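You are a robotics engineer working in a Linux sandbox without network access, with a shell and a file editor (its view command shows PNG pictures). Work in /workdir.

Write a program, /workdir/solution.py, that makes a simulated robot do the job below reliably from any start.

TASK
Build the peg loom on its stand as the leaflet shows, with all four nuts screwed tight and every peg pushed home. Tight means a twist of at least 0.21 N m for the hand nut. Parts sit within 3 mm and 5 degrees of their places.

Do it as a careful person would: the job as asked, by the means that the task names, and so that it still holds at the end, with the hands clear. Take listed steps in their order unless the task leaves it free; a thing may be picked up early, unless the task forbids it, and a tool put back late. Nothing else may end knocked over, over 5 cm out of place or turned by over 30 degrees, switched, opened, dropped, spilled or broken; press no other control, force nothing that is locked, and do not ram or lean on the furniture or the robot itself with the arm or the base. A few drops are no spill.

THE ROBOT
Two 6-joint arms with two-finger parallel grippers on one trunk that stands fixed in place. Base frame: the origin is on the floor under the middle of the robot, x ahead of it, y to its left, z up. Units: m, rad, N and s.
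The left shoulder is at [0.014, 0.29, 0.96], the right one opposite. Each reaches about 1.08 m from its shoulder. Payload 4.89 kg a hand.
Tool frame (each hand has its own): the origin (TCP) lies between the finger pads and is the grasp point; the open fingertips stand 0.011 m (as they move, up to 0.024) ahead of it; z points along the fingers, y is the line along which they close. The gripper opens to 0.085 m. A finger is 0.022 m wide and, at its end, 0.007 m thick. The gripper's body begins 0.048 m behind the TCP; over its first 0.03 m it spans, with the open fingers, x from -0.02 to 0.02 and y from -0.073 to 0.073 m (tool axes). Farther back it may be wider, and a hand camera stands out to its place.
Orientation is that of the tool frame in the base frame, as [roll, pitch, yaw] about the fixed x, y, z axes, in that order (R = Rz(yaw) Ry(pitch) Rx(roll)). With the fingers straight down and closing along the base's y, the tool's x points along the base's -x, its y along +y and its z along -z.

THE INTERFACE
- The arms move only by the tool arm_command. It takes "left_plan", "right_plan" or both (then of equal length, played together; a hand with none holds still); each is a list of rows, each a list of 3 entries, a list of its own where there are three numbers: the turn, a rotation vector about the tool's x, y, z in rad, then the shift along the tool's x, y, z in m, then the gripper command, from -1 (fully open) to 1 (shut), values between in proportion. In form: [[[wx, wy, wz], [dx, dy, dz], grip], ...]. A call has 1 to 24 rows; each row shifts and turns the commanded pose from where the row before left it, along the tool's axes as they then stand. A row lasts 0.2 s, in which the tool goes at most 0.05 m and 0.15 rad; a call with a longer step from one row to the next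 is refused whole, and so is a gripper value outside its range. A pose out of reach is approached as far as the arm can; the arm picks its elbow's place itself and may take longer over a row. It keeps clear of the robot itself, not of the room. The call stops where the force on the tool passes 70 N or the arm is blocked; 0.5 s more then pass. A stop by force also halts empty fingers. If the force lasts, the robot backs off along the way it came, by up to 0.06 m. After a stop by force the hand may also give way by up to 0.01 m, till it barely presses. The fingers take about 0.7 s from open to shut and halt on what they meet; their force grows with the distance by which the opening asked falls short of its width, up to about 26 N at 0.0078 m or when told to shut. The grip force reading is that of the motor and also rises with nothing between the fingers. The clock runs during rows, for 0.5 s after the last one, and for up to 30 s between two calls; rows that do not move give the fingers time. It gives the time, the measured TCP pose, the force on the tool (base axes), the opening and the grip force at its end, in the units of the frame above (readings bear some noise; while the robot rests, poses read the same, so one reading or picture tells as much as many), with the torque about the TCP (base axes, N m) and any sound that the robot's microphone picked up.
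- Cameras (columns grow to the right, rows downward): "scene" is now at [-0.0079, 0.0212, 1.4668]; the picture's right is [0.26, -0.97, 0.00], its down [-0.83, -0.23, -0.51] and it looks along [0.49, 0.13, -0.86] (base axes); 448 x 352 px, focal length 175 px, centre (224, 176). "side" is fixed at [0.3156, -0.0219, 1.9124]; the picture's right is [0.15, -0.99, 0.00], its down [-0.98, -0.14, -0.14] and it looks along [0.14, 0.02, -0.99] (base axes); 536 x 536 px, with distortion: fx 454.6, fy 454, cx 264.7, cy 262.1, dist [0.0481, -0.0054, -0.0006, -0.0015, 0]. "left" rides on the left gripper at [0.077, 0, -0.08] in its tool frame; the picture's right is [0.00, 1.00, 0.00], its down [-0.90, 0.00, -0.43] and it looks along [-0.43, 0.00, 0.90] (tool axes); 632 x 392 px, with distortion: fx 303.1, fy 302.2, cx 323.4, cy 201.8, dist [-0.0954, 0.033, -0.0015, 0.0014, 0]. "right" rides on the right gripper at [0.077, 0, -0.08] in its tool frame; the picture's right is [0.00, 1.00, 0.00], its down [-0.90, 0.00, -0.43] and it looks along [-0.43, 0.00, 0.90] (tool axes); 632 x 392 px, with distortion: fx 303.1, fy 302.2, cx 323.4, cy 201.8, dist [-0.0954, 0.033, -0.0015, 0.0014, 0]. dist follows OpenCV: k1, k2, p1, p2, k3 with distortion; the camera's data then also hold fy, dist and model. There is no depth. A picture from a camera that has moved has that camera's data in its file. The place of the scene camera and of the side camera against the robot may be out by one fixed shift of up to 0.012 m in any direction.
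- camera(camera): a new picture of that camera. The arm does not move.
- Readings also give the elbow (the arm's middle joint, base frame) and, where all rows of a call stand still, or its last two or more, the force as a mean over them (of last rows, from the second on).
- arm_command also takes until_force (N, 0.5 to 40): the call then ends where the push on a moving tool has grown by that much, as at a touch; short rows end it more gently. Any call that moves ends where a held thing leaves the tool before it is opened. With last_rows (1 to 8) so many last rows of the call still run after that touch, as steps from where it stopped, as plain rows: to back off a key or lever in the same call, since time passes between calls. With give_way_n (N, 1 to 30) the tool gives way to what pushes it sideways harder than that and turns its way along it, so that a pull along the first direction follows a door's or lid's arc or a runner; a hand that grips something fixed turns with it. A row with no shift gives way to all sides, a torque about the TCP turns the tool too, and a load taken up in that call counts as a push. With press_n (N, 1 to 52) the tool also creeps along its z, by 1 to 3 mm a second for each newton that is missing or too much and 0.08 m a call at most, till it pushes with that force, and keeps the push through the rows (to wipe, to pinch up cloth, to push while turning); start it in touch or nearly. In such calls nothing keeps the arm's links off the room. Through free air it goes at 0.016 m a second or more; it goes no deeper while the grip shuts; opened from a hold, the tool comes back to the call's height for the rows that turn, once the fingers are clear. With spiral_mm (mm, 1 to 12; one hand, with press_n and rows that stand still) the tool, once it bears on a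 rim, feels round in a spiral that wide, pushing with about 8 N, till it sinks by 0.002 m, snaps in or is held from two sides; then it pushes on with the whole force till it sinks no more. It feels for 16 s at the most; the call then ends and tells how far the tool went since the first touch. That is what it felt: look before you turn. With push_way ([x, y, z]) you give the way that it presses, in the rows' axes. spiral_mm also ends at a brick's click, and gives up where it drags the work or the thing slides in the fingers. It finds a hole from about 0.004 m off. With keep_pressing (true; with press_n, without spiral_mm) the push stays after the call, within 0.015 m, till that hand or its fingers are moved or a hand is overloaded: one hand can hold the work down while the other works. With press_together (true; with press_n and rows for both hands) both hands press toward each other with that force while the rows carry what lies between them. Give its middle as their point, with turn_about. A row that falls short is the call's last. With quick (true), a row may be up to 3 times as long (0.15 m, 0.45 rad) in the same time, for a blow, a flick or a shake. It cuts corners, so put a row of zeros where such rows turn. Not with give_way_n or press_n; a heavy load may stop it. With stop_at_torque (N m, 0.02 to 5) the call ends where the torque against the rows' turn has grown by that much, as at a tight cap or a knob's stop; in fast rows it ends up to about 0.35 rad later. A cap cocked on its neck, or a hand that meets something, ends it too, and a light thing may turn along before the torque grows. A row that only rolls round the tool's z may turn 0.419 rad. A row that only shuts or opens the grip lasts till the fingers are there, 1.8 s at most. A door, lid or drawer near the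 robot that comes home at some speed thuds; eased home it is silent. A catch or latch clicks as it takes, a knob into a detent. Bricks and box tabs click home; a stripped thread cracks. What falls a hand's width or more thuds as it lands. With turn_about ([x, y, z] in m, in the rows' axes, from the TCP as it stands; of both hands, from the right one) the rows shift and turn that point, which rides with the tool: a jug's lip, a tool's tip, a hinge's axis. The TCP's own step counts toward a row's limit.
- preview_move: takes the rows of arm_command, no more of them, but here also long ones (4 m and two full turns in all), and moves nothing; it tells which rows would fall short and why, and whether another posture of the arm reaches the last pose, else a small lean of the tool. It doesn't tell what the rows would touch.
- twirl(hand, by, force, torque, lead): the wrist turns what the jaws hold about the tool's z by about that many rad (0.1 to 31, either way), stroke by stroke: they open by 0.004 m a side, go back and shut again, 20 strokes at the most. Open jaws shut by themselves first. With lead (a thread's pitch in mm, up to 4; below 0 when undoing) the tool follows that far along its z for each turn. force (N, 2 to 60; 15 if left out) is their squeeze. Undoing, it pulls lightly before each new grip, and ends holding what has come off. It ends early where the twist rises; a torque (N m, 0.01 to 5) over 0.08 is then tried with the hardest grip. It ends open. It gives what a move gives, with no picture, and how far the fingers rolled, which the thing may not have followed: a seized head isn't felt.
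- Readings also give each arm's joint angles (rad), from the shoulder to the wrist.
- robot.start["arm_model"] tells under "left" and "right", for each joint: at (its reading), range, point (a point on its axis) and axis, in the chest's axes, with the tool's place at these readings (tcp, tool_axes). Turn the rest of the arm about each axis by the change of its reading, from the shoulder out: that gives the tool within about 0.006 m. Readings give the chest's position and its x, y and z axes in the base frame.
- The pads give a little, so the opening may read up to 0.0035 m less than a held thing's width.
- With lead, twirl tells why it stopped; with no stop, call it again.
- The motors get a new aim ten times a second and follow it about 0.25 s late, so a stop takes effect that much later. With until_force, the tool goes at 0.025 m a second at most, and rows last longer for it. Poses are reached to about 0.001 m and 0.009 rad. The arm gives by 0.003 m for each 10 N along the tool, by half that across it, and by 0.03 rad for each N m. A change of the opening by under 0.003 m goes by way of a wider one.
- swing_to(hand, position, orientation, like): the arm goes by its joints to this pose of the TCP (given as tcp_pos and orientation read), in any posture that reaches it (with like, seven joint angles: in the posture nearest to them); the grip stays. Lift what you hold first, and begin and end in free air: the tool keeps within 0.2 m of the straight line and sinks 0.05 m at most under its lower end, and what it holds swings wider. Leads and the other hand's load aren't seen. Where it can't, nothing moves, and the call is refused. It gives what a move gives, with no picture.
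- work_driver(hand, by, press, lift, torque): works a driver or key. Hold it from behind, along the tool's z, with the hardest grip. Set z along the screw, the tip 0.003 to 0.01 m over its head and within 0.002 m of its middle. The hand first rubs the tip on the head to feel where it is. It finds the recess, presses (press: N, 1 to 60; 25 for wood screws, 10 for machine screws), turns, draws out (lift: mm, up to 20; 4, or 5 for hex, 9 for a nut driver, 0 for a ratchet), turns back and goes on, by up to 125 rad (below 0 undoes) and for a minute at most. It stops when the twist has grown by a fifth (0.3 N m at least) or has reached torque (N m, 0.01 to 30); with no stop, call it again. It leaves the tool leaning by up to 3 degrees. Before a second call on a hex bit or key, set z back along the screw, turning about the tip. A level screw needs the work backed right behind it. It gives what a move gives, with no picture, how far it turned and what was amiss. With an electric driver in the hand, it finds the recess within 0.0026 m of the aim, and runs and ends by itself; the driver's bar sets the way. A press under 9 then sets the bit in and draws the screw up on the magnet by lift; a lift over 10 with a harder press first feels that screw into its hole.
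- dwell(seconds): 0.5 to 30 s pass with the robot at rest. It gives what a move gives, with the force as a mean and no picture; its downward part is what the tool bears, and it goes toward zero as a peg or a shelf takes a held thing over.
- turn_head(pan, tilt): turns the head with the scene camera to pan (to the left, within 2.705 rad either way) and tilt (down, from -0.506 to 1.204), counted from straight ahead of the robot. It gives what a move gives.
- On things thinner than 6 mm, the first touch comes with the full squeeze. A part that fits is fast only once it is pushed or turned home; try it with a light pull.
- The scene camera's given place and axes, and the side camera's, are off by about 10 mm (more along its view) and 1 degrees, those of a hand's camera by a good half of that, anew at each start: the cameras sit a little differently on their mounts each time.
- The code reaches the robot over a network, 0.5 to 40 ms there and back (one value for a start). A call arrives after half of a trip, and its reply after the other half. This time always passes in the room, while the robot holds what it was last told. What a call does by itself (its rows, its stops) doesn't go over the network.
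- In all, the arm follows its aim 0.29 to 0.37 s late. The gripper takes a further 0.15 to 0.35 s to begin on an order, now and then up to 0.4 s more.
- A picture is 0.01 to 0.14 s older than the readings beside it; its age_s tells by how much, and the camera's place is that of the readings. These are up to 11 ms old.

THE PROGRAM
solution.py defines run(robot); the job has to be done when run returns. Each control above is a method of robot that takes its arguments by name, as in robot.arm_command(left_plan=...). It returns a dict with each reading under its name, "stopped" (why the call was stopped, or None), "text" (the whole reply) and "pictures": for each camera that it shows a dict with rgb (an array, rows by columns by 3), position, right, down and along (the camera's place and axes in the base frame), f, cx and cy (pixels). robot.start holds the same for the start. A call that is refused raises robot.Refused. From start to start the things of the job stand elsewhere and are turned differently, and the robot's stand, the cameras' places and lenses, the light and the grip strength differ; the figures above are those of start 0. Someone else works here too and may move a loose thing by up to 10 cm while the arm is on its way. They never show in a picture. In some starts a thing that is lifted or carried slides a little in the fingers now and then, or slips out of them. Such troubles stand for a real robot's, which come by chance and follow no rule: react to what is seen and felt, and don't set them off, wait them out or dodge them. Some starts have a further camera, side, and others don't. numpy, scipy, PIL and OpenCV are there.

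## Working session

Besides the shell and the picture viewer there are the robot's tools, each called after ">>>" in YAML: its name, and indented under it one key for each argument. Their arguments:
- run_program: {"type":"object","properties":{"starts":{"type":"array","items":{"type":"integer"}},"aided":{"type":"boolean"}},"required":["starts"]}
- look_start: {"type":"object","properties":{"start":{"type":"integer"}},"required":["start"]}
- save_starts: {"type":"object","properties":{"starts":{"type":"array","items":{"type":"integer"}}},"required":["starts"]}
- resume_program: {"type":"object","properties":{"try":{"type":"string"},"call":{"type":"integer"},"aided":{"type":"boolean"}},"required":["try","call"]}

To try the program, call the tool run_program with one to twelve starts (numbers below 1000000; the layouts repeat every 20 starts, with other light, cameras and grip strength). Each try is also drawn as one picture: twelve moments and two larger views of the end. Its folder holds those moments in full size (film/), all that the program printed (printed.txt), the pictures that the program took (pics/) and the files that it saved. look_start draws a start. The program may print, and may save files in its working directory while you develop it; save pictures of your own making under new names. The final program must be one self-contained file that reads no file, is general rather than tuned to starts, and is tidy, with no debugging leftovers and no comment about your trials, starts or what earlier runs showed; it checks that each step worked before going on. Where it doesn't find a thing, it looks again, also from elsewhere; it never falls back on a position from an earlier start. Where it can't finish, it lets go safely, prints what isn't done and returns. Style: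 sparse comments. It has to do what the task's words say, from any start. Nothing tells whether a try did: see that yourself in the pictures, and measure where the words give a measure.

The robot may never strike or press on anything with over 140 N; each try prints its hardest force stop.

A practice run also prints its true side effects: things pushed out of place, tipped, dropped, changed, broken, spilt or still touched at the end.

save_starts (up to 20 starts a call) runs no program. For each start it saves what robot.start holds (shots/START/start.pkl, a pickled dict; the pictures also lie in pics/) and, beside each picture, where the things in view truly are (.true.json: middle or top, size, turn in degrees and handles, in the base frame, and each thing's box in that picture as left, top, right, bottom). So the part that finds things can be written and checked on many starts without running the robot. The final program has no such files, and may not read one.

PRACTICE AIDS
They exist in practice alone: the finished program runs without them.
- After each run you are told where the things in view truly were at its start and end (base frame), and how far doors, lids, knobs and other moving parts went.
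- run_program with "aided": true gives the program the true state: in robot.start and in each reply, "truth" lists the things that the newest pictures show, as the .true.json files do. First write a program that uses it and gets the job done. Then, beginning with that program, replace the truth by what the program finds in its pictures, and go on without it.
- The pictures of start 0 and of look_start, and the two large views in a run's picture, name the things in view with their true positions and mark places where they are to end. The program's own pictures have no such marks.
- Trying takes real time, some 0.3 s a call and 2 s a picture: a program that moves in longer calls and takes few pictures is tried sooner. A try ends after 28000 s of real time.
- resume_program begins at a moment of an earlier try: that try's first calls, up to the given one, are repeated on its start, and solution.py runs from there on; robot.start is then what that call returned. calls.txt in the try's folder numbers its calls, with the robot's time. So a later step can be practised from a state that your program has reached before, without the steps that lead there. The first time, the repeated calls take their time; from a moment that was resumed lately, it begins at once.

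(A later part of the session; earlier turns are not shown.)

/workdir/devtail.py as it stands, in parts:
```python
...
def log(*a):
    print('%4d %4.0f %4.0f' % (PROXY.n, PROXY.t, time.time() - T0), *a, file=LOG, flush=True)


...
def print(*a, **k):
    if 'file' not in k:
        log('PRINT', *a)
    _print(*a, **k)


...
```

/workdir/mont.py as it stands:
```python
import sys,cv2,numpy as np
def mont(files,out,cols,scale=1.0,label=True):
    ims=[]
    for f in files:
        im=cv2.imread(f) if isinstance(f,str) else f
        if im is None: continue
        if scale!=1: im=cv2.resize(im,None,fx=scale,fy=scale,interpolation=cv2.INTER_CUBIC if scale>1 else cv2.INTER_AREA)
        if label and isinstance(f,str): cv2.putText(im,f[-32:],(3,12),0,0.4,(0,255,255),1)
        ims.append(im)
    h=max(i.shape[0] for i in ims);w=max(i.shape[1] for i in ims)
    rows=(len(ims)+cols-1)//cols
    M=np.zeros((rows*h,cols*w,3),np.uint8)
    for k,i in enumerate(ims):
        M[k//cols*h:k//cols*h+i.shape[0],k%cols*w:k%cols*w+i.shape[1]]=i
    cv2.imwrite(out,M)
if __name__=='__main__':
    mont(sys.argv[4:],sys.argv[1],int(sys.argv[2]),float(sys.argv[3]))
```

```bash
cd /workdir; cat x5.py scen.sh lg.py t8.py off.py mk.py devtail.py
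```

```text
START = int(re.search(r'start(\d+)', os.getcwd())[1])
R_, B_, N_, D_, P_ = STEPS[:2], STEPS[2:4], STEPS[4:8], STEPS[8:10], STEPS[10:]
exec(SCENARIOS)
SC = SCEN[START]
STEPS[:] = SC['steps']
LIMIT = SC.get('limit', 3000)
_prepare, _aim, _follow = Builder.prepare, Builder.aim, Arm.follow
DROP = []


def prepare(self):
    _prepare(self)
    if SC.get('lying'):
        other = copy.copy(PEG)
        for t in self.bench.loose:
            if t.shape is PEG and t.upright:
                t.shape = other
                KIT[PEG] -= 1
    self.place = self.bench.stand.p
    for shape in SC.get('flip', ()):
        part = [t for t in self.bench.loose if t.shape is shape and t.upright][0]
        part.T = part.T @ pose(0 * X, turn(np.pi * X))
        _fit = best_fit
        globals()['best_fit'] = lambda thing, *a: flipped(_fit, thing, *a)
        try:
            way = self.plan(part, [])
            if not way:
                self.relay(part, [])
                way = self.plan(part, [])
            log('FLIP', shape.name, bool(way))
            _search = self.search
            self.search = lambda s: None
            self.overturn(part, way)
        except Exception:
            log(traceback.format_exc())
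            self.free_hand()
        globals()['best_fit'] = _fit
        vars(self).pop('search', None)
        self.search(shape)


def flipped(f, thing, *a):
    F = pose(0 * X, turn(np.pi * X))
    fit = f(Thing(thing.shape, thing.T @ F), *a)
    fit.T = fit.T @ F
    return fit


def aim(self, seat):
    todo = SC.get('drops', {}).get(self.arm.load.shape)
    if todo:
        f = todo.pop(0)
        if f is not None:
            DROP.append(f)
    return _aim(self, seat)


def follow(self, path):
    if DROP and self.load:
        f = DROP.pop()
        rows = self.rows(path) + [[[0, 0, 0], [0, 0, 0], 1.0] for _ in range(4)]
        k = int(f * len(path))
        for row in rows[k:]:
            row[2] = 1 - 2 * (self.width + 0.015) / 0.085
        self.play(rows[:k + 4])
        log('DROPPED', self.load.shape.name, self.p * 1000)
        self.grip(0)
        raise Trouble('injected')
    return _follow(self, path)


Builder.prepare, Builder.aim, Arm.follow = prepare, aim, follow
#!/bin/bash
# scen.sh 'dict text'
python - "$1" <<'P'
import sys
open('/tmp/hook.py','w').write('\nSCENARIOS = %r\n'%('SCEN = '+sys.argv[1])+open('/workdir/x5.py').read())
P
python mk.py /tmp/hook.py
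import sys,re,glob
# lg.py RUN [from] [to] [exclude regex]
f=sorted(glob.glob('/workdir/runs/%s*/log.txt'%sys.argv[1]),key=len)[0]
a=int(sys.argv[2]) if len(sys.argv)>2 else 0;b=int(sys.argv[3]) if len(sys.argv)>3 else 99999
ex=sys.argv[4] if len(sys.argv)>4 else 'look|survey'
n=0
for l in open(f):
    m=re.match(r'\s*(\d+) ',l)
    if m and not a<=int(m[1])<=b: continue
    if re.search(ex,l): continue
    if 'stop: ' in l and 'asked' in l: n+=1;continue
    l=re.sub(r'\s+',' ',(l.split(' loose ')[0] if ' built ' in l else l)).strip()
    w=l.split(' ')
    if m: l=' '.join(w[:1]+w[3:])
    print(('(%d stops) '%n if n else '')+l[:170]);n=0
from dev import *
ims=[]
for run,n in [a.split(':') for a in sys.argv[1:]]:
    n=min(views_of(run),key=lambda k:abs(k-int(n)))
    v,things,ld=rv(run,n)
    im=bgr(v)
    for t in things:
        if t.shape is LEAFLET: continue
        for s in t.shape.solids:
            c=apply(t.T,s.corners)
            if ((c-v.p)@v.T[:3,2]).min()>0.02: cv2.polylines(im,[cv2.convexHull(v.project(c).round().astype(np.int32))],True,(0,0,255) if t is ld else (255,0,0),1)
    cv2.putText(im,'%s %d'%(run,n),(5,15),0,0.5,(0,255,255))
    ims.append(im)
while len(ims)%2: ims.append(ims[0]*0)
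cv2.imwrite('v/a.png',np.vstack([np.hstack(ims[i:i+2]) for i in range(0,len(ims),2)]))
from dev import *
class FakeRobot:
    Refused=KeyError
    def __init__(s,start): s.start=dict(start,pictures={k:dict(rgb=np.full((40,40,3),99,np.uint8)) for k in('left','right')});s.previews=0
    def preview_move(s,**k): s.previews+=1;return {}
def state(run,n):
    fs=sorted(glob.glob('/workdir/runs/%s/state_*.pkl'%run));f=min(fs,key=lambda f:abs(int(f[-8:-4])-n))
    S=pickle.load(open(f,'rb'))
    def th(x):
        t=Thing(SH[x[0]],x[1]);t.seat=x[2];return t
    b=Builder(FakeRobot(S['start']))
    for a,(m,tone,order) in zip(b.arms,S['arms']):
        a.mount,a.tone,a.order=m,tone,order;a.T=a.park;a.p,a.R=a.T[:3,3],a.T[:3,:3];a.q=a.solve(a.T)
    b.arm=b.arms[S['arm']]
    B=b.bench=Bench.__new__(Bench)
    B.table,B.clutter,B.border,B.stand=S['table'],S['clutter'],S['border'],th(S['stand'])
    B.fixtures,B.loose,B.built=([th(x) for x in S[k]] for k in('fixtures','loose','built'))
    return b
import sys,glob
# mk.py [final] | mk.py [resume.pkl] [extra.py]
src=''.join(open(f).read() for f in sorted(glob.glob('/workdir/src/*.py')))
a=sys.argv[1:]
if a==['final']:
    import re
    src=re.sub(r"\n    def note\(self, \*args\):\n        pass\n","",src)
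    src=''.join(l for l in src.splitlines(True) if 'self.note(' not in l)
else:
    res=[x for x in a if x.endswith('.pkl')];ex=[x for x in a if x.endswith('.py')]
    src+=open('/workdir/devtail.py').read()+'\nRESUME = %r\nEXTRA = None\n'%('/workdir/'+res[0] if res else None)
    if ex: src+=open(ex[0]).read()
open('/workdir/solution.py','w').write(src)
compile(src,'solution.py','exec');print(len(src.splitlines()),'lines')


# ---- development only ----
import pickle, time, os, traceback, copy
np.set_printoptions(precision=2, suppress=True, linewidth=170)
LOG = open('log.txt', 'a')
T0, LIMIT = time.time(), 6000
SH = {s.name: s for s in (STAND, BLOCK, BAR, RAIL, ROD, NUT, PEG, LEAFLET, RACK)}


class Proxy:
    def __init__(self, robot):
        self.robot, self.start, self.n, self.t, self.truth, self.pics = robot, robot.start, 0, 0, None, 0
        self.Refused = robot.Refused

    def __getattr__(self, name):
        def call(**k):
            self.n += 1
            if time.time() - T0 > LIMIT:
                raise SystemExit('time limit')
            r = getattr(self.robot, name)(**k)
            self.t = r.get('time_s', self.t)
            if r.get('truth'):
                self.truth = r['truth']
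            if name == 'camera':
                self.pics += 1
            if r.get('stopped'):
                log('   stop:', r['stopped'][:150], {x: k[x] for x in k if 'plan' not in x})
            snd = [l for l in r.get('text', '').split('\n') if re.search('sound|thud|click|crack', l)]
            if snd:
                log('   sound:', snd)
            return r
        return call


def log(*a):
    print('%4d %4.0f %4.0f' % (PROXY.n, PROXY.t, time.time() - T0), *a, file=LOG, flush=True)


def _note(self, label, fit, values):
    log('  ', label, '' if fit is None else 'q%.2f m%.2f n%d' % (fit.quality, fit.marks, fit.count), 1000 * np.asarray(values))


Builder.note = Bench.note = _note
_print = print


def print(*a, **k):
    if 'file' not in k:
        log('PRINT', *a)
    _print(*a, **k)


def dump(b):
    th = lambda t: (t.shape.name, t.T, t.seat)
    B = b.bench
    return dict(start={k: v for k, v in b.arms[0].start0.items()}, arm=b.arms.index(b.arm), arms=[(a.mount, a.tone, a.order) for a in b.arms],
                table=B.table, clutter=B.clutter, border=B.border, stand=th(B.stand), fixtures=[th(t) for t in B.fixtures],
                loose=[th(t) for t in B.loose], built=[th(t) for t in B.built], extra={k: v for k, v in vars(b).items() if k not in ('arms', 'arm', 'bench', 'robot') and isinstance(v, (int, float, str, np.ndarray))})


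def restore(robot, S):
    def th(x):
        t = Thing(SH[x[0]], x[1])
        t.seat = x[2]
        return t
    now = robot.start
    robot.start = S['start']
    b = Builder(robot)
    for a, (m, tone, order) in zip(b.arms, S['arms']):
        a.mount, a.tone, a.order, a.start0 = m, tone, order, S['start']
        if now is not None and 'left_tcp_pos' in now:
            a.read(now)
    b.arm = b.arms[S['arm']]
    B = b.bench = Bench.__new__(Bench)
    B.table, B.clutter, B.border, B.stand = S['table'], S['clutter'], S['border'], th(S['stand'])
    B.fixtures, B.loose, B.built = ([th(x) for x in S[k]] for k in ('fixtures', 'loose', 'built'))
    vars(b).update(S['extra'])
    return b


def traced(cls, name, show=lambda *a: ''):
    f = getattr(cls, name)

    def g(self, *a, **k):
        log(name, show(self, *a))
        try:
            return f(self, *a, **k)
        except Trouble as t:
            log(' !', name, t)
            raise
        except Exception:
            log(' !!', name, traceback.format_exc())
            raise
    setattr(cls, name, g)


def _install(self, shape, seat):
    pickle.dump(dump(self), open('state_%04d.pkl' % PROXY.n, 'wb'))
    return '%s %s built %d loose %s' % (shape.name, seat[:2, 3] * 1000, len(self.bench.built), ''.join(t.shape.name[:2] + ('' if t.upright else '*') + ' ' for t in self.bench.loose))


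traced(Builder, 'install', _install)
traced(Builder, 'take', lambda s, part, arm, g, w, slack: '%s %s at %s slack %.3f' % (arm.side, part.shape.name, part.p * 1000, slack))
for _n in ('search', 'free_hand', 'relay', 'set_down', 'tighten', 'overview', 'survey', 'rescue', 'audit', 'withdraw', 'overturn', 'unfold', 'nudge', 'extract'):
    traced(Builder, _n)
traced(Bench, 'update')
_look = Arm.look


def look(self):
    reply = self.robot.camera(camera=self.side)
    pickle.dump(dict(side=self.side, T=self.T, width=self.width, mount=self.mount, tone=self.tone, pic={**reply['pictures'][self.side], 'rgb': cv2.imencode('.png', reply['pictures'][self.side]['rgb'])[1]}, truth=reply.get('truth'),
                     things=[(t.shape.name, t.T) for t in BUILDER.bench.things] if BUILDER.bench else None, load=self.load and (self.load.shape.name, self.load.T)), open('view_%04d.pkl' % PROXY.n, 'wb'))
    log('   look', self.side, PROXY.pics)
    return View(reply['pictures'][self.side], self)


Arm.look = look
_Builder = Builder


def run(robot):
    global PROXY, BUILDER, Builder
    PROXY = Proxy(robot)
    if RESUME:
        PROXY.n = int(RESUME[-8:-4])
        Builder = _Builder
        BUILDER = restore(PROXY, pickle.load(open(RESUME, 'rb')))
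        BUILDER.prepare = lambda: None
    else:
        BUILDER = _Builder(PROXY)
        for a in BUILDER.arms:
            a.start0 = {k: v for k, v in robot.start.items() if k != 'pictures'}
    if EXTRA:
        return EXTRA(BUILDER)
    try:
        BUILDER.work()
    except BaseException:
        log(traceback.format_exc())
        _print('CRASH', traceback.format_exc()[-300:])
    log('end')
```

```bash
cd /workdir; python lg.py 036_start21 0 9999 'look|survey|update' | cut -c1-150 | head -150
```

```text
3 overview
46 loom w0.90 q0.99 m0.50 n1622 [ 0.84 -0.27 -0.91]
46 install rail [ 0. 100.] built 0
46 take left rail at [466.07 337.46 748.49] slack 0.014
58 width [26.1]
61 hold q0.76 m0.98 n176 [ -0.13 0. -0.71 -12.52]
61 loom w0.89 q0.98 m0.50 n389 [-0.08 0.02 -0.64]
66 above [-0.07 -0.41 1.63 1.43 4.96]
69 insert [ 0.33 -0.41 0.95 2.3 1.2 6.6 ]
75 loom w0.69 q0.86 m0.50 n451 [-0.2 -0.1 1.32]
75 seated q0.96 m0.96 n225 [ 0.28 -0.5 0. ]
75 install rail [ 0. -100.] built 1
75 take left rail at [512.92 557.93 748.49] slack 0.014
85 width [26.2]
88 hold q0.68 m0.92 n201 [-0.16 -0. -0.34 -9.51]
88 loom w0.77 q0.90 m0.71 n554 [ 0.43 0.13 -0.25]
97 above [-0.07 0.31 0.71 4.48 4.9 ]
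100 insert [-0.37 -0.09 0.25 -2.3 1. 8.1 ]
106 loom w0.72 q0.85 m0.68 n559 [ 0.01 -0.07 -0.21]
106 seated q0.96 m0.96 n217 [ 0.15 -0.25 0. ]
106 install bar [82. 0.] built 2
106 take left bar at [669.62 423.71 748.49] slack 0.014
114 width [27.8]
117 hold q0.68 m0.96 n165 [ 1.08 0. -0.88 -1.54]
117 loom w0.52 q0.69 m0.74 n476 [-0.5 -0.47 2.17]
117 guide q0.94 m0.50 n201 [ 0.21 0.94 -1.62]
121 above [0.01 0.16 4.51 1.46 1.37]
124 insert [ 0.11 -0.74 0.78 -2. -0.6 9.1 ]
130 loom w0.79 q0.87 m0.70 n608 [ 0.04 -0.06 -1.72]
130 seated q0.93 m0.97 n270 [0.52 0.81 0. ]
130 install bar [-82. 0.] built 3
130 take left bar at [608.26 499.93 748.49] slack 0.014
137 width [28.1]
140 hold q0.57 m0.83 n166 [ -0.46 0. -0.14 -21.74]
140 loom w0.58 q0.58 m0.77 n621 [ 1.66 -0.01 5.33]
140 guide q0.81 m0.50 n211 [-1.3 1.55 -6.98]
144 above [-0.03 0.06 -2.83 -3.52 -1.94]
145 insert [ 0.17 0.16 27.04 -2.3 0.5 6.7 ]
146 hold q0.76 m0.91 n163 [ 1.09 0. -1.17 3.09]
147 stop: stopped in row 4 (left hand): it sank and bears again, or is held from two sides; the commanded pose is now the measured one {'press_n': 8, 
147 spiral [-0.63 0.56 18.72 -0.3 -0.3 1.5 ]
148 harder [-0.43 1.06 18.11 -3.1 2.1 11.5 ]
153 hold q0.34 m0.55 n164 [ -1.11 -0.02 1.79 -138.21]
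153 loom w0.02 q0.02 m0.10 n677 [ 0.28 12.04 11.14]
153 ! install the stand is not where it was
153 PRINT trying again: the stand is not where it was
153 free_hand
154 set_down
(1 stops) 163 search
169 loom w0.00 q0.00 m0.06 n296 [ -0.11 -4.39 -41.92]
169 loom w0.03 q0.02 m0.24 n427 [-16.59 -12.54 -7.76]
169 loom w0.07 q0.07 m0.18 n963 [ -0.9 -10.28 27.23]
169 loom w0.01 q0.01 m0.05 n521 [-11.55 -14.99 -13.45]
169 loom w0.04 q0.16 m0.23 n422 [ 0.02 -7.79 -43.37]
173 astray? [ 1.48 506.04 424.98 802.61]
179 loom w0.01 q0.00 m0.18 n740 [ 26.26 1.24 -185.07]
179 loom w0.03 q0.02 m0.24 n427 [-16.59 -12.54 -7.76]
179 loom w0.05 q0.05 m0.12 n1404 [ 1.35 -3.13 49.58]
179 loom w0.01 q0.01 m0.06 n521 [-11.48 -3.2 -11.37]
179 loom w0.00 q0.03 m0.16 n447 [ -46.96 12.56 -603.59]
179 astray [ 1.48 505.95 424.85 802.66]
179 install bar [-82. 0.] built 3
179 rescue
179 extract
188 rough width [27.9 29.46]
190 set_down
192 stop: stopped in row 3 (left hand): the force on the tool passed its limit at 84 N (the readings are from after the stop); the commanded pose is n
192 ! set_down stopped in row 3 (left hand): the force on the tool passed its limit at 84 N (the readings are from after the stop); the commanded pose
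192 ! extract stopped in row 3 (left hand): the force on the tool passed its limit at 84 N (the readings are from after the stop); the commanded pose 
192 ! rescue stopped in row 3 (left hand): the force on the tool passed its limit at 84 N (the readings are from after the stop); the commanded pose i
192 ! install stopped in row 3 (left hand): the force on the tool passed its limit at 84 N (the readings are from after the stop); the commanded pose 
192 PRINT trying again: stopped in row 3 (left hand): the force on the tool passed its limit at 84 N (the readings are from after the stop); the comma
192 free_hand
193 set_down
(1 stops) 202 search
212 astray? [ 1.49 500.53 471.83 791.4 ]
218 loom w0.00 q0.00 m0.13 n294 [ 5.53 -2.45 4.29]
218 loom w0.03 q0.04 m0.07 n1590 [ 6.41 -16.73 12.35]
218 loom w0.03 q0.03 m0.16 n1130 [ 1.77 4.44 -31.66]
218 loom w0.01 q0.03 m0.03 n953 [ 1.71 0.07 13.26]
218 loom w0.00 q0.02 m0.27 n197 [ 14. -10.18 -164.85]
218 astray [ 1.49 500.55 471.81 791.39]
218 install bar [-82. 0.] built 3
218 rescue
218 extract
229 rough width [28. 29.01]
231 set_down
(1 stops) 240 search
250 astray? [ 1.49 527.88 474.46 791.52]
256 loom w0.00 q0.00 m0.12 n345 [ 17.3 12.85 -97.74]
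256 loom w0.04 q0.02 m0.14 n1002 [ 6.27 -21.06 14.94]
256 loom w0.00 q0.01 m0.16 n617 [ -30.52 4.17 -137.51]
256 loom w0.03 q0.03 m0.18 n744 [ 6.26 -2.32 43.88]
256 loom w0.05 q0.03 m0.08 n2269 [ 2.44 17.18 0.87]
256 astray [ 1.49 527.78 474.37 791.41]
256 install bar [-82. 0.] built 3
256 rescue
256 extract
266 rough width [28.3 29.47]
268 set_down
(1 stops) 278 search
289 astray? [ 1.48 546.19 476.05 801.33]
295 loom w0.00 q0.00 m0.19 n333 [29.79 1.42 38.23]
295 loom w0.05 q0.03 m0.13 n872 [ -0.81 5.93 -48.55]
295 loom w0.00 q0.00 m0.25 n461 [ 11.28 2.24 375.43]
295 loom w0.00 q0.27 m0.50 n32 [ 1.39 -1.73 27.66]
295 loom w0.08 q0.18 m0.14 n489 [-0.16 6.93 19.35]
295 astray [ 1.48 546.12 476.05 801.36]
295 install bar [-82. 0.] built 3
295 rescue
295 extract
311 rough width [27.9 29.07]
313 set_down
(1 stops) 322 search
333 astray? [ 1.49 547.44 470.11 785.24]
339 loom w0.00 q0.00 m0.18 n426 [-11.28 19.2 -15.15]
339 loom w0.04 q0.07 m0.11 n524 [-13.8 -16.77 -8.75]
339 loom w0.00 q0.01 m0.07 n275 [ 17.16 4.72 224.96]
339 loom w0.00 q0.00 m0.20 n605 [ -8.19 12.75 234.52]
339 loom w0.00 q0.00 m0.13 n1038 [ -15.47 -7.76 -146.79]
339 astray [ 1.49 547.44 470.03 785.19]
339 install bar [-82. 0.] built 3
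339 rescue
339 extract
347 rough width [27.9 29.79]
349 set_down
(1 stops) 360 search
371 astray? [ 1.49 523.23 474.74 791.33]
377 loom w0.00 q0.00 m0.12 n349 [ 15.04 8.83 -83.62]
377 loom w0.04 q0.03 m0.11 n1052 [ 3.05 -19.7 -16.95]
377 loom w0.03 q0.03 m0.19 n773 [ 5.48 0.79 43.63]
377 loom w0.00 q0.00 m0.18 n678 [ -33.91 5.45 -193.57]
377 loom w0.05 q0.04 m0.07 n2263 [ 1.1 17.75 7.31]
377 astray [ 1.49 523.24 474.67 791.35]
377 install bar [-82. 0.] built 3
377 rescue
377 extract
384 rough width [28.1 29.5]
386 set_down
(1 stops) 398 search
408 astray? [ 1.49 521.39 474.91 791.59]
414 loom w0.00 q0.00 m0.10 n340 [ 14.8 9.27 -87.75]
414 loom w0.04 q0.02 m0.14 n1102 [ 5.79 -20.97 10.48]
414 loom w0.03 q0.03 m0.19 n775 [ 5.6 -3.64 56.18]
414 loom w0.00 q0.00 m0.14 n831 [ -56.49 15.99 -445.8 ]
414 loom w0.00 q0.01 m0.17 n754 [ 13.09 -11.62 -121.56]
414 astray [ 1.49 521.35 474.82 791.58]
414 install bar [-82. 0.] built 3
414 rescue
414 extract
```

```bash
cd /workdir; python t8.py 036_start21:117 036_start21:130 036_start21:140 036_start21:146 036_start21:153 036_start21:169; cat runs/036_start21/calls.txt | sed -n 140,156p | cut -c1-250
```

```text
140 297.4 s camera
141 300.3 s arm_command
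142 301.7 s arm_command
143 303.1 s arm_command
144 304.5 s arm_command
145 306.7 s arm_command
146 306.7 s camera
147 310.5 s arm_command
148 312.1 s arm_command
149 313.5 s arm_command
150 314.9 s arm_command
151 316.5 s arm_command
152 318.4 s arm_command
153 318.4 s camera
154 322.1 s arm_command
155 326.9 s arm_command
156 328.5 s arm_command
```

View /workdir/v/a.png

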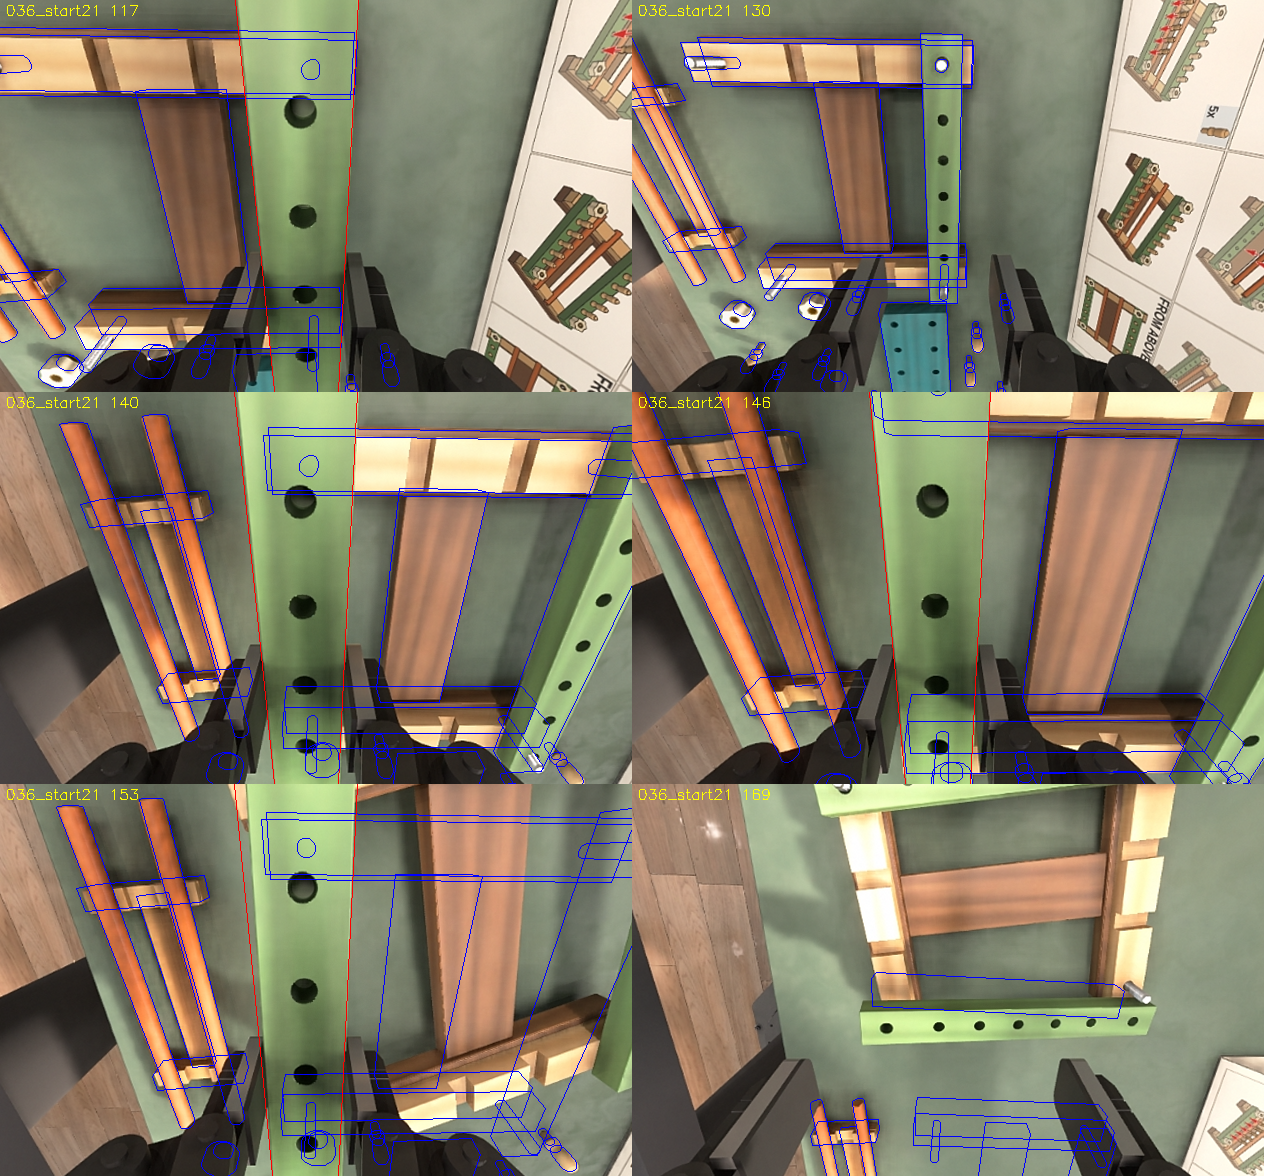

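```bash
cd /workdir; cat dev.py; cat > t27.py <<'E'
import glob,re,sys
for f in sorted(glob.glob('runs/03[0-9]_*/log.txt')):
    cur=None;out=[]
    for l in open(f):
        w=l.split()
        if len(w)<4: continue
        if w[3]=='install': 
            cur=w[4]
        if cur in sys.argv[1:] and w[3] in('hold','loom','guide','insert','spiral','harder','seated'):
            s=re.sub(r'\s+',' ',l[l.index('['):]).strip()
            if w[3]=='hold': out.append([f[5:16],w[0],cur])
            if out and w[3] in ('loom','guide','insert','spiral','harder','seated') and len(out[-1])<9 and not(w[3]=='loom' and len(out[-1])>3): out[-1].append(w[3][0]+(w[4] if w[3]=='loom' else '')+(s if w[3] not in('insert','spiral','harder') else str([round(float(x),1) for x in s.strip('[] ').split()[:3]])))
    for o in out: print(*o)
E
python t27.py bar | cut -c1-200
```

```text
import sys,glob,pickle,importlib,os,time
src=''.join(open(f).read() for f in sorted(glob.glob('/workdir/src/*.py')))
open('/workdir/full.py','w').write(src)
from full import *
import full
from mont import mont
np.set_printoptions(precision=4,suppress=True,linewidth=170)
DIRS=sorted(glob.glob('/workdir/runs/01[89]_start*'))
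class FA:
    def __init__(s,side): s.side=side;s.mount=np.zeros(6);s.load=None;s.tone=np.array([-0.12,-0.13])
def load(d,mounts=True):
    D=pickle.load(open(d+'/data.pkl','rb'));A={s:FA(s) for s in('left','right')};V=[]
    if mounts and os.path.exists(d+'/m.pkl'):
        m=pickle.load(open(d+'/m.pkl','rb'))
        for s in A:A[s].mount=m[s]
    for l in D['log']:
        a=A[l['side']];a.T=l['T'];a.width=l['width'];v=View(l['pic'],a);v.tag=l['tag'];v.side=l['side'];V.append(v)
    return V,D['truth'],A
def bgr(v): return v.rgb[:,:,::-1].astype(np.uint8).copy()
SH={s.name:s for s in (STAND,BLOCK,BAR,RAIL,ROD,NUT,PEG,LEAFLET,RACK)}
def known(d): return [Thing(SH[n],T) for n,T in pickle.load(open(d+'/k.pkl','rb'))]
def draw(fits,v,k=2,gain=1,crop=None):
    im=cv2.resize(bgr(v),None,fx=k,fy=k,interpolation=cv2.INTER_CUBIC);U=[]
    for f in fits:
        for e in f.edges:
            if e.view is not v: continue
            uv=v.project(apply(f.T,e.points));U.append(uv)
            for p,q,h,w in zip(uv,e.found,e.hit,e.weight):
                P=tuple(int(c) for c in ((p+0.5)*k-0.5)*16);Q=tuple(int(c) for c in ((p+(q-p)*gain+0.5)*k-0.5)*16)
                if gain>1 and w>0.3: cv2.line(im,P,Q,(255,0,255),1,cv2.LINE_AA,4)
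                cv2.circle(im,P,16,(255,0,0) if h else (0,0,255),-1,cv2.LINE_AA,4)
    if crop:
        c=(v.project(fits[0].p)*k).astype(int);im=cv2.getRectSubPix(im,(crop,crop),tuple(map(float,c)))
    return im
def plot(b,W,res=0.0025):
    m=Map(W,b.stand.p+[0,0.1,0],0.55,res,b.table+0.01)
    im=sum(v.sample(v.rgb,uv)*ok[...,None] for v,uv,ok in zip(W,m.uv,m.valid))/np.maximum(m.valid.sum(0),1)[...,None]
    im=im[:,:,::-1].astype(np.uint8).copy();px=lambda P:((np.asarray(P)[:,:2]-m.points[0,0,:2])/res).round().astype(np.int32)
    for t in b.things:
        for s in t.shape.solids: cv2.polylines(im,[cv2.convexHull(px(apply(t.T,s.corners)))],True,(0,0,255) if t in b.loose and t.upright else (255,0,255) if t in b.loose else (255,0,0),1)
    for p in px(b.clutter): cv2.circle(im,tuple(map(int,p)),0,(0,255,255))
    if b.border is not None: cv2.polylines(im,[px(b.border[:,0])],True,(0,255,255),1)
    return im.transpose(1,0,2)[::-1,::-1].copy()
def rv(run,n):
    "view, things, load of a logged run"
    d=pickle.load(open(glob.glob('/workdir/runs/%s/view_%04d.pkl'%(run,n))[0],'rb'))
    a=FA(d['side']);a.T=d['T'];a.width=d['width'];a.mount=d['mount'];a.tone=d['tone']
    pic=dict(d['pic']);pic['rgb']=cv2.imdecode(pic['rgb'],1)
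    v=View(pic,a);v.truth=d['truth']
    things=[Thing(SH[s],T) for s,T in d['things'] or []]
    ld=d['load'] and min((t for t in things if t.shape.name==d['load'][0]),key=lambda t:norm(t.p-d['load'][1][:3,3]))
    return v,things,ld
def views_of(run): return [int(f[-8:-4]) for f in sorted(glob.glob('/workdir/runs/%s/view_*.pkl'%run))]
030_start0/ 117 bar lw0.68[0.21 0.24 1.42] g[ 0.29 -0.35 -2.74] i[0.1, -0.5, -0.2] s[-0.63 -0.15 0. ]
030_start0/ 141 bar lw0.71[-0.13 0.11 -2.74] g[ 0.14 -0.64 2.86] i[0.5, 0.2, 0.2] s[ 0.4 -0.73 0. ]
030_start2/ 123 bar lw0.51[0.11 0.14 1.26] g[-1.3 -0.33 2.75] i[0.2, 0.0, -0.3] s[-1.09 0.01 0. ]
030_start2/ 146 bar lw0.56[-0.52 0.73 3.18] g[-0.98 -1.22 -1.72] i[0.6, -0.0, 0.1] s[0.2 0.06 0. ]
030_start5/ 170 bar lw0.63[-0.76 0.23 3.72] g[ 0.26 -0.81 -5.54] i[0.3, -0.2, 1.6]
030_start5/ 176 bar h[0.4, -0.2, 1.7]
030_start5/ 183 bar lw0.66[-0.19 -0.01 -0.95] g[ 0.33 -0.38 -3.42] i[0.4, -0.4, 1.8]
030_start5/ 190 bar h[0.5, -0.4, 1.3]
030_start5/ 218 bar lw0.67[-0.16 0.34 4.35] g[ 0.31 -0.47 -3.91] i[1.0, -0.6, 1.5]
030_start5/ 227 bar h[1.0, -0.7, 1.4]
030_start5/ 234 bar lw0.65[ 0.06 -0.07 0.12] g[ 0.22 -0.56 -5.21] i[-0.3, -0.3, 1.4]
030_start5/ 240 bar h[-0.2, -0.3, 1.4]
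030_start5/ 270 bar lw0.63[-0.36 0.29 4.93] g[ 0.07 -1.14 -6.63] i[0.2, -0.2, 1.7]
030_start5/ 276 bar h[0.4, -0.2, 1.4]
030_start5/ 283 bar lw0.65[-0.14 -0.06 -1.62] g[ 0.18 -0.32 -2.95] i[0.6, -0.7, 1.1] s[ 0.13 -0.32 0. ]
030_start5/ 305 bar lw0.69[ 1.05 -0.21 -1.84] g[-0.55 -0.08 -3.2 ] i[0.4, -0.1, 1.1] s[-0.61 -0.38 0. ]
032_start0/ 120 bar lw0.52[0.12 0.08 1.62] g[ 0.18 0.59 -1.13] i[0.4, -0.7, 0.6] s[-0.41 -0.93 0. ]
032_start0/ 146 bar lw0.60[ 0.2 0.26 -2.38] g[-0.24 0.71 -0.55] i[0.2, 0.3, 1.8] s[-0.26 0.96 0. ]
032_start2/ 140 bar lw0.64[-0.43 -0.04 2.27] g[ 0.42 0.43 -7.26] i[-0.1, 0.4, 0.1] s[-0.02 0.66 0. ]
032_start2/ 162 bar lw0.49[0.58 0.94 4.1 ] g[ -1.54 -0.66 -10.45] i[0.5, -0.1, -0.1] s[0.44 0.44 0. ]
033_start0/ 125 bar lw0.47[-0.18 -0.29 -0.32] g[ 0.06 -0.84 2.8 ] i[0.7, -0.3, -0.0] s[-0.26 -1.2 0. ]
033_start42 115 bar lw0.60[-0.05 0.02 0.86] g[-1.23 -0.17 1.36] i[0.6, -0.1, 0.6] s[-1.25 -0.69 0. ]
033_start42 153 bar lw0.64[-0.34 -0.56 5.45] g[-0.33 -0.01 -3.68] i[-0.0, 0.5, 0.3] s[-0.42 0.88 0. ]
033_start46 100 bar lw0.65[0.46 0.27 3.37] g[0.09 0.26 0.95] i[0.1, 0.1, -0.2] s[0.03 0.67 0. ]
033_start46 122 bar lw0.71[ 0.06 -0.07 0.98] g[-0.7 0.29 -1.7 ] i[0.1, -0.1, 0.1] s[-1. 0.06 0. ]
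033_start47 121 bar lw0.63[ 0.15 -0.27 -1.7 ] g[-0.13 0.35 2.32] i[0.4, -0.1, 0.3] s[-1.09 0.37 0. ]
033_start47 147 bar lw0.43[-0.7 0.42 -7.08] g[-0.2 -0.33 7.99] i[0.8, -0.4, 0.3] s[0.76 0.15 0. ]
033_start49 112 bar lw0.65[0.21 0.04 3.62] g[0.2 0.47 3.77] i[0.4, -0.4, 1.0] s[-0.14 0.41 0. ]
033_start49 136 bar lw0.71[0.79 0.55 1.57] g[-0.44 0.16 0.9 ] i[0.5, -0.5, 0.4] s[ 0.06 -0.39 0. ]
034_start0/ 113 bar lw0.51[0.58 0.41 2.04] g[0.33 0.64 0.34] i[0.8, -0.0, 0.4] s[-0.3 0.43 0. ]
034_start0/ 138 bar lw0.37[ 0.19 0.59 -0.95] g[-0.02 0.39 -3.84] i[0.6, -0.6, -0.5] s[-0.06 0.93 0. ]
034_start21 114 bar lw0.70[0.52 0.09 3.41] g[0.11 0.18 0.62] i[-0.3, -0.4, -0.3] s[0.59 0.29 0. ]
034_start21 140 bar lw0.68[0.53 0.17 2.39] g[-0.97 0.45 -6.06] i[0.6, -0.2, -0.1] s[0.05 0.37 0. ]
034_start22 112 bar lw0.54[-0.28 -0.01 0.72] g[-0.63 0.11 -5.69] i[0.5, -0.4, -0.2] s[-0.7 0.17 0. ]
034_start22 133 bar lw0.58[-0.01 0.61 2.98] g[-1.38 -0.74 -3.95] i[0.4, 0.2, 0.1] s[-1.06 0.39 0. ]
034_start42 131 bar lw0.58[-0.61 -0.02 0.54] g[-1.45 -0.15 2.74] i[0.5, -0.1, 0.1] s[-0.88 -0.39 0. ]
034_start42 152 bar lw0.35[-1.05 -0.35 -3.44] g[ 0.05 -0.43 3.79] i[0.3, -0.1, 3.8]
034_start42 158 bar lw0.71[0.97 0.33 6.85] s[-0.95 -0.76 0. ]
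034_start47 115 bar lw0.59[ 0.69 -0.02 2.65] g[ 0.22 0.36 -0.88] i[0.2, -0.3, -0.1] s[0.75 0.24 0. ]
034_start47 140 bar lw0.55[0.28 0.08 4.61] g[-0.83 1.12 -7.26] i[0.6, 0.0, -0.1] s[-1.03 1.03 0. ]
034_start49 110 bar lw0.64[ 0.29 -0.18 3.44] g[ 0.21 -0.35 -2.02] i[0.8, 0.6, 0.4] s[0.05 0.06 0. ]
034_start49 134 bar lw0.69[0.65 0.16 1.47] g[-0.42 0.19 -3.61] i[0.6, -0.4, 0.3] s[ 0.57 -0.74 0. ]
034_start5/ 223 bar lw0.57[ 0.29 -0.31 3.21] g[0.32 1.1 0.05] i[-0.0, 0.0, 0.7] s[0.77 0.59 0. ]
034_start5/ 316 bar lw0.57[ 1.39 -0.99 7.16] g[-1.14 1.18 -7.07] i[0.3, -0.3, 0.2] s[-0.5 1.24 0. ]
034_start55 106 bar lw0.68[-0.01 0.19 1.26] g[0.1 0.23 2.72] i[0.2, -0.5, 0.1] s[-0.02 0.95 0. ]
034_start55 132 bar lw0.46[0.7 0.27 5.79] g[-0.83 -0.48 -0.89] i[-0.0, -0.2, 1.4] s[-6.95 -4.9 0. ]
034_start55 193 bar lw0.55[-0.13 0.14 -2.81] g[-0.06 0.18 -0.36] i[-0.0, 0.3, 0.5] s[-0.27 0.62 0. ]
036_start15 107 bar lw0.64[0.29 0.37 1.76] g[-0.3 -0.88 -5.15] i[0.5, 0.2, 0.4] s[-0.26 -0.53 0. ]
036_start15 129 bar lw0.75[ 0.49 0.06 -3.09] g[-1.39 -1.16 1.49] i[0.6, 0.5, 0.0] s[-1.07 -0.39 0. ]
036_start21 117 bar lw0.52[-0.5 -0.47 2.17] g[ 0.21 0.94 -1.62] i[0.1, -0.7, 0.8] s[0.52 0.81 0. ]
036_start21 140 bar lw0.58[ 1.66 -0.01 5.33] g[-1.3 1.55 -6.98] i[0.2, 0.2, 27.0]
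036_start21 146 bar s[-0.6, 0.6, 18.7] h[-0.4, 1.1, 18.1]
036_start21 153 bar lw0.02[ 0.28 12.04 11.14]
036_start22 115 bar lw0.74[-1.17 0.15 1.25] g[ 0.07 -0.12 -2.24] i[0.6, -0.0, -0.4] s[0.24 0.13 0. ]
036_start22 140 bar lw0.75[-0.1 -0.23 -0.75] g[-0.57 -0.74 -5.18] i[0.9, 0.4, -0.0] s[ 0.18 -0.08 0. ]
036_start24 105 bar lw0.58[-0.3 0.11 1.22] g[-0.83 0.11 1.58] i[0.9, -0.1, -0.1] s[-0.61 -0.04 0. ]
036_start24 127 bar lw0.59[0.04 0.79 0.66] g[-0.86 -0.59 0.34] i[0.6, 0.1, 0.0] s[-0.54 -0.23 0. ]
036_start3/ 313 bar lw0.50[0.34 0.71 1.25] g[-0.02 0.35 -1.21] i[0.2, -0.1, -1.0] s[0.15 0.57 0. ]
036_start46 107 bar lw0.64[0.24 0.59 3.83] g[ 0.4 -0.45 -4.03] i[0.3, 0.1, 0.1] s[ 0.86 -0.3 0. ]
036_start46 130 bar lw0.56[0.49 0.03 1.07] g[-0.22 0.49 -6.23] i[0.1, 0.1, 0.2] s[-1.15 0.18 0. ]
036_start49 110 bar lw0.65[0.62 0.77 2.24] g[ 0.05 -0.3 0.84] i[0.1, -0.1, -0.4] s[-0.36 0.46 0. ]
036_start49 135 bar lw0.69[-0.16 0.08 -1.38] g[-0.3 -0.39 1.91] i[0.5, -0.9, -0.8] s[-0.16 -1.09 0. ]
```

```bash
cd /workdir; python lg.py 036_start46 135 9999 'look|survey|update|loom w0.[4-9]|above|guide|hold|insert|harder| ! (install|rescue|extract|take)|width \[' | cut -c1-120 | head -130
```

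```text
140 seated q0.88 m0.97 n267 [-1.15 0.18 0. ]
140 install rod [26. 0.] built 4
141 take left rod at [377.73 167.32 758.04] slack 0.014
149 width [12.2]
162 seated q0.89 m0.50 n185 [0.45 0.46 0. ]
162 install rod [-26. 0.] built 5
163 take left rod at [334.15 160.38 758.04] slack 0.014
169 width [12.1]
182 seated q0.92 m0.50 n185 [ 0.15 -0.12 0. ]
182 install peg [ 82. -62.] built 6
182 take left peg at [668.42 17.33 759.54] slack 0.014
198 width [12.9]
200 DROPPED peg [657. 114.2 883.6]
201 PRINT trying again: the peg has slipped out
201 free_hand
203 search
209 install peg [ 82. -62.] built 6
209 take left peg at [632.34 14.47 759.54] slack 0.014
216 width [12.4]
218 sound: ['heard: thud']
218 DROPPED peg [658.6 113.2 883.7]
219 PRINT trying again: the peg has slipped out
219 free_hand
221 search
231 astray? [0.]
231 astray [0.]
241 astray? [0.]
241 astray [0.]
241 install peg [ 82. -62.] built 6
241 take left peg at [656.2 -61.23 759.54] slack 0.014
248 width [13.]
250 DROPPED peg [658. 112.9 885.4]
251 PRINT trying again: the peg has slipped out
251 free_hand
253 search
263 astray? [0.]
263 astray [0.]
273 astray? [0.]
273 astray [0.]
273 install peg [ 82. -62.] built 6
273 take left peg at [432.43 19.2 759.54] slack 0.014
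280 width [12.8]
294 seated q0.70 m0.50 n35 [0.22 0.09 0. ]
294 install peg [ 82. -31.] built 7
294 take left peg at [ 629.95 -172.99 759.54] slack 0.014
301 width [12.8]
303 sound: ['heard: thud']
303 DROPPED peg [657.7 145. 882.3]
304 PRINT trying again: the peg has slipped out
304 free_hand
306 search
316 astray? [0.]
316 astray [0.]
326 astray? [0.]
326 astray [0.]
326 install peg [ 82. -31.] built 7
327 take left peg at [381.36 -29.92 759.54] slack 0.014
335 width [12.7]
337 sound: ['heard: thud']
337 DROPPED peg [657.8 143.9 882.8]
338 PRINT trying again: the peg has slipped out
338 free_hand
340 search
350 astray? [0.]
350 astray [0.]
360 astray? [0.]
360 astray [0.]
360 install peg [ 82. -31.] built 7
360 rescue
360 nudge
(1 stops) 365 search
375 astray? [ 0.24 460.7 -22.49 759.13]
381 astray [ 0.18 339.89 -94.04 754.77]
391 astray? [0.]
391 astray [0.]
391 install peg [ 82. -31.] built 7
391 rescue
391 extract
(1 stops) 396 PRINT trying again: the fingers met something beside the peg
396 free_hand
398 search
404 install peg [ 82. -31.] built 7
404 rescue
404 extract
(1 stops) 410 rough width [ 0.1 37.73]
410 PRINT trying again: the fingers missed the peg
410 free_hand
412 search
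418 install peg [ 82. -31.] built 7
418 rescue
418 nudge
418 ! nudge the fingers can not get at the peg
418 PRINT trying again: the fingers can not get at the peg
418 free_hand
420 search
430 astray? [ 0.82 616.14 57.31 776.22]
438 astray [ 0.29 472.81 -76.06 756.76]
448 astray? [ 0.92 618.16 52.12 772.37]
456 astray [ 0.76 458.78 -23.48 760.85]
456 install peg [ 82. -31.] built 7
456 rescue
456 extract
(1 stops) 463 rough width [ 0.1 37.64]
463 PRINT trying again: the fingers missed the peg
463 free_hand
465 search
475 astray? [ 1.05 616.58 51.83 772.46]
483 astray [ 0.8 677.79 -121.45 753.95]
483 install peg [ 82. -31.] built 7
483 rescue
483 extract
489 rough width [12.7 27.75]
491 set_down
(1 stops) 499 search
505 loom w0.03 q0.03 m0.18 n793 [13.52 -6.32 25.77]
505 loom w0.36 q0.53 m0.24 n1392 [ 0.06 -6.26 27.28]
509 astray? [ 0.34 625.51 397.9 750.92]
515 astray [ 0.43 625.74 398.77 755.74]
525 astray? [0.]
525 astray [0.]
525 install peg [ 82. -31.] built 7
525 take left peg at [407.31 -72.45 759.54] slack 0.014
532 width [12.8]
536 loom w0.26 q0.57 m0.25 n684 [ 0.16 -0.07 -0.55]
550 loom w0.24 q0.56 m0.08 n592 [ 0.14 -0.13 -0.15]
550 seated q0.04 m0.50 n50 [-16.71 2.42 0. ]
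550 PRINT trying again: the peg is not in its place
550 free_hand
552 search
562 astray? [ 0.71 582.93 159.52 771.79]
```

```bash
cd /workdir; grep -h -B3 -E "slipped out|left the tool|left the" runs/0[23]*/log.txt | grep -E "slipped out|left the" | grep -v " ! " | cut -c1-140 | head -40; grep -c "DROPPED" runs/036*/log.txt
```

```text
 173  331  119    stop: stopped in row 9 (left hand): the held thing left the tool; the commanded pose is now the measured one {}
 173  331  119 PRINT trying again: stopped in row 9 (left hand): the held thing left the tool; the commanded pose is now the measured one
 351  653  391    stop: stopped in row 2 (left hand): the held thing left the tool; the commanded pose is now the measured one {}
 351  653  391 PRINT trying again: stopped in row 2 (left hand): the held thing left the tool; the commanded pose is now the measured one
 375  694  431    stop: stopped in row 3 (left hand): the held thing left the tool; the commanded pose is now the measured one {}
 375  694  431 PRINT trying again: stopped in row 3 (left hand): the held thing left the tool; the commanded pose is now the measured one
 743 1345 2184    stop: stopped in row 15 (left hand): the held thing left the tool; the commanded pose is now the measured one {}
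 743 1345 2184 PRINT trying again: stopped in row 15 (left hand): the held thing left the tool; the commanded pose is now the measured one
 106  260  444    stop: stopped in row 8 (left hand): the held thing left the tool; the commanded pose is now the measured one {}
 106  260  444 PRINT trying again: the bar has slipped out
 457  864 1026    stop: stopped in row 7 (left hand): the held thing left the tool; the commanded pose is now the measured one {}
 457  864 1026 PRINT trying again: the bar has slipped out
 510  968 1145    stop: stopped in row 9 (left hand): the held thing left the tool; the commanded pose is now the measured one {}
 510  968 1145 PRINT trying again: the bar has slipped out
 174  361  619    stop: stopped in row 9 (left hand): the held thing left the tool; the commanded pose is now the measured one {}
 174  361  619 PRINT trying again: the nut has slipped out
  55  174  353    stop: stopped in row 8 (left hand): the held thing left the tool; the commanded pose is now the measured one {}
  55  174  353 PRINT trying again: the rail has slipped out
 167  372  814 PRINT trying again: the nut has slipped out
 213  474  938 PRINT trying again: the nut has slipped out
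 347  734 1329 PRINT trying again: the nut has slipped out
 156  338  727 PRINT trying again: the rod has slipped out
 206  443  901 PRINT trying again: the rod has slipped out
  86  212  567 PRINT trying again: the rail has slipped out
  66  183  555 PRINT trying again: the rail has slipped out
 135  335  722 PRINT trying again: the rail has slipped out
 204  485  899 PRINT trying again: the bar has slipped out
 273  633 1061 PRINT trying again: the bar has slipped out
 155  339  670 PRINT trying again: the nut has slipped out
 175  388  735 PRINT trying again: the nut has slipped out
 197  437  797 PRINT trying again: the nut has slipped out
 247  569  938 PRINT trying again: the nut has slipped out
 309  696 1081 PRINT trying again: the nut has slipped out
 162  325  668 PRINT trying again: the rod has slipped out
 204  412  789 PRINT trying again: the rod has slipped out
 238  486  919 PRINT trying again: the rod has slipped out
 194  401  783 PRINT trying again: the peg has slipped out
 262  519  872    stop: stopped in row 8 (left hand): the held thing left the tool; the commanded pose is now the measured one {}
 262  519  872 PRINT trying again: the bar has slipped out
  67  164  381 PRINT trying again: the rail has slipped out
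runs/036_start15/log.txt:5
runs/036_start21/log.txt:0
runs/036_start22/log.txt:3
runs/036_start24/log.txt:1
runs/036_start3/log.txt:0
runs/036_start33/log.txt:1
runs/036_start46/log.txt:5
runs/036_start49/log.txt:3
```

```bash
cd /workdir; python t8.py 036_start46:358 036_start46:369 036_start46:402 036_start46:436 036_start46:481 036_start46:503; python lg.py 036_start46 355 505 'look|survey|update|loom w0.[4-9]' | grep -E "stop|extract|rough|nudge" | cut -c1-170
```

```text
360 nudge
(1 stops) 365 search
391 extract
(1 stops) 396 ! extract the fingers met something beside the peg
404 extract
(1 stops) 410 rough width [ 0.1 37.73]
410 ! extract the fingers missed the peg
418 nudge
418 ! nudge the fingers can not get at the peg
456 extract
(1 stops) 463 rough width [ 0.1 37.64]
463 ! extract the fingers missed the peg
483 extract
489 rough width [12.7 27.75]
(1 stops) 499 search
```

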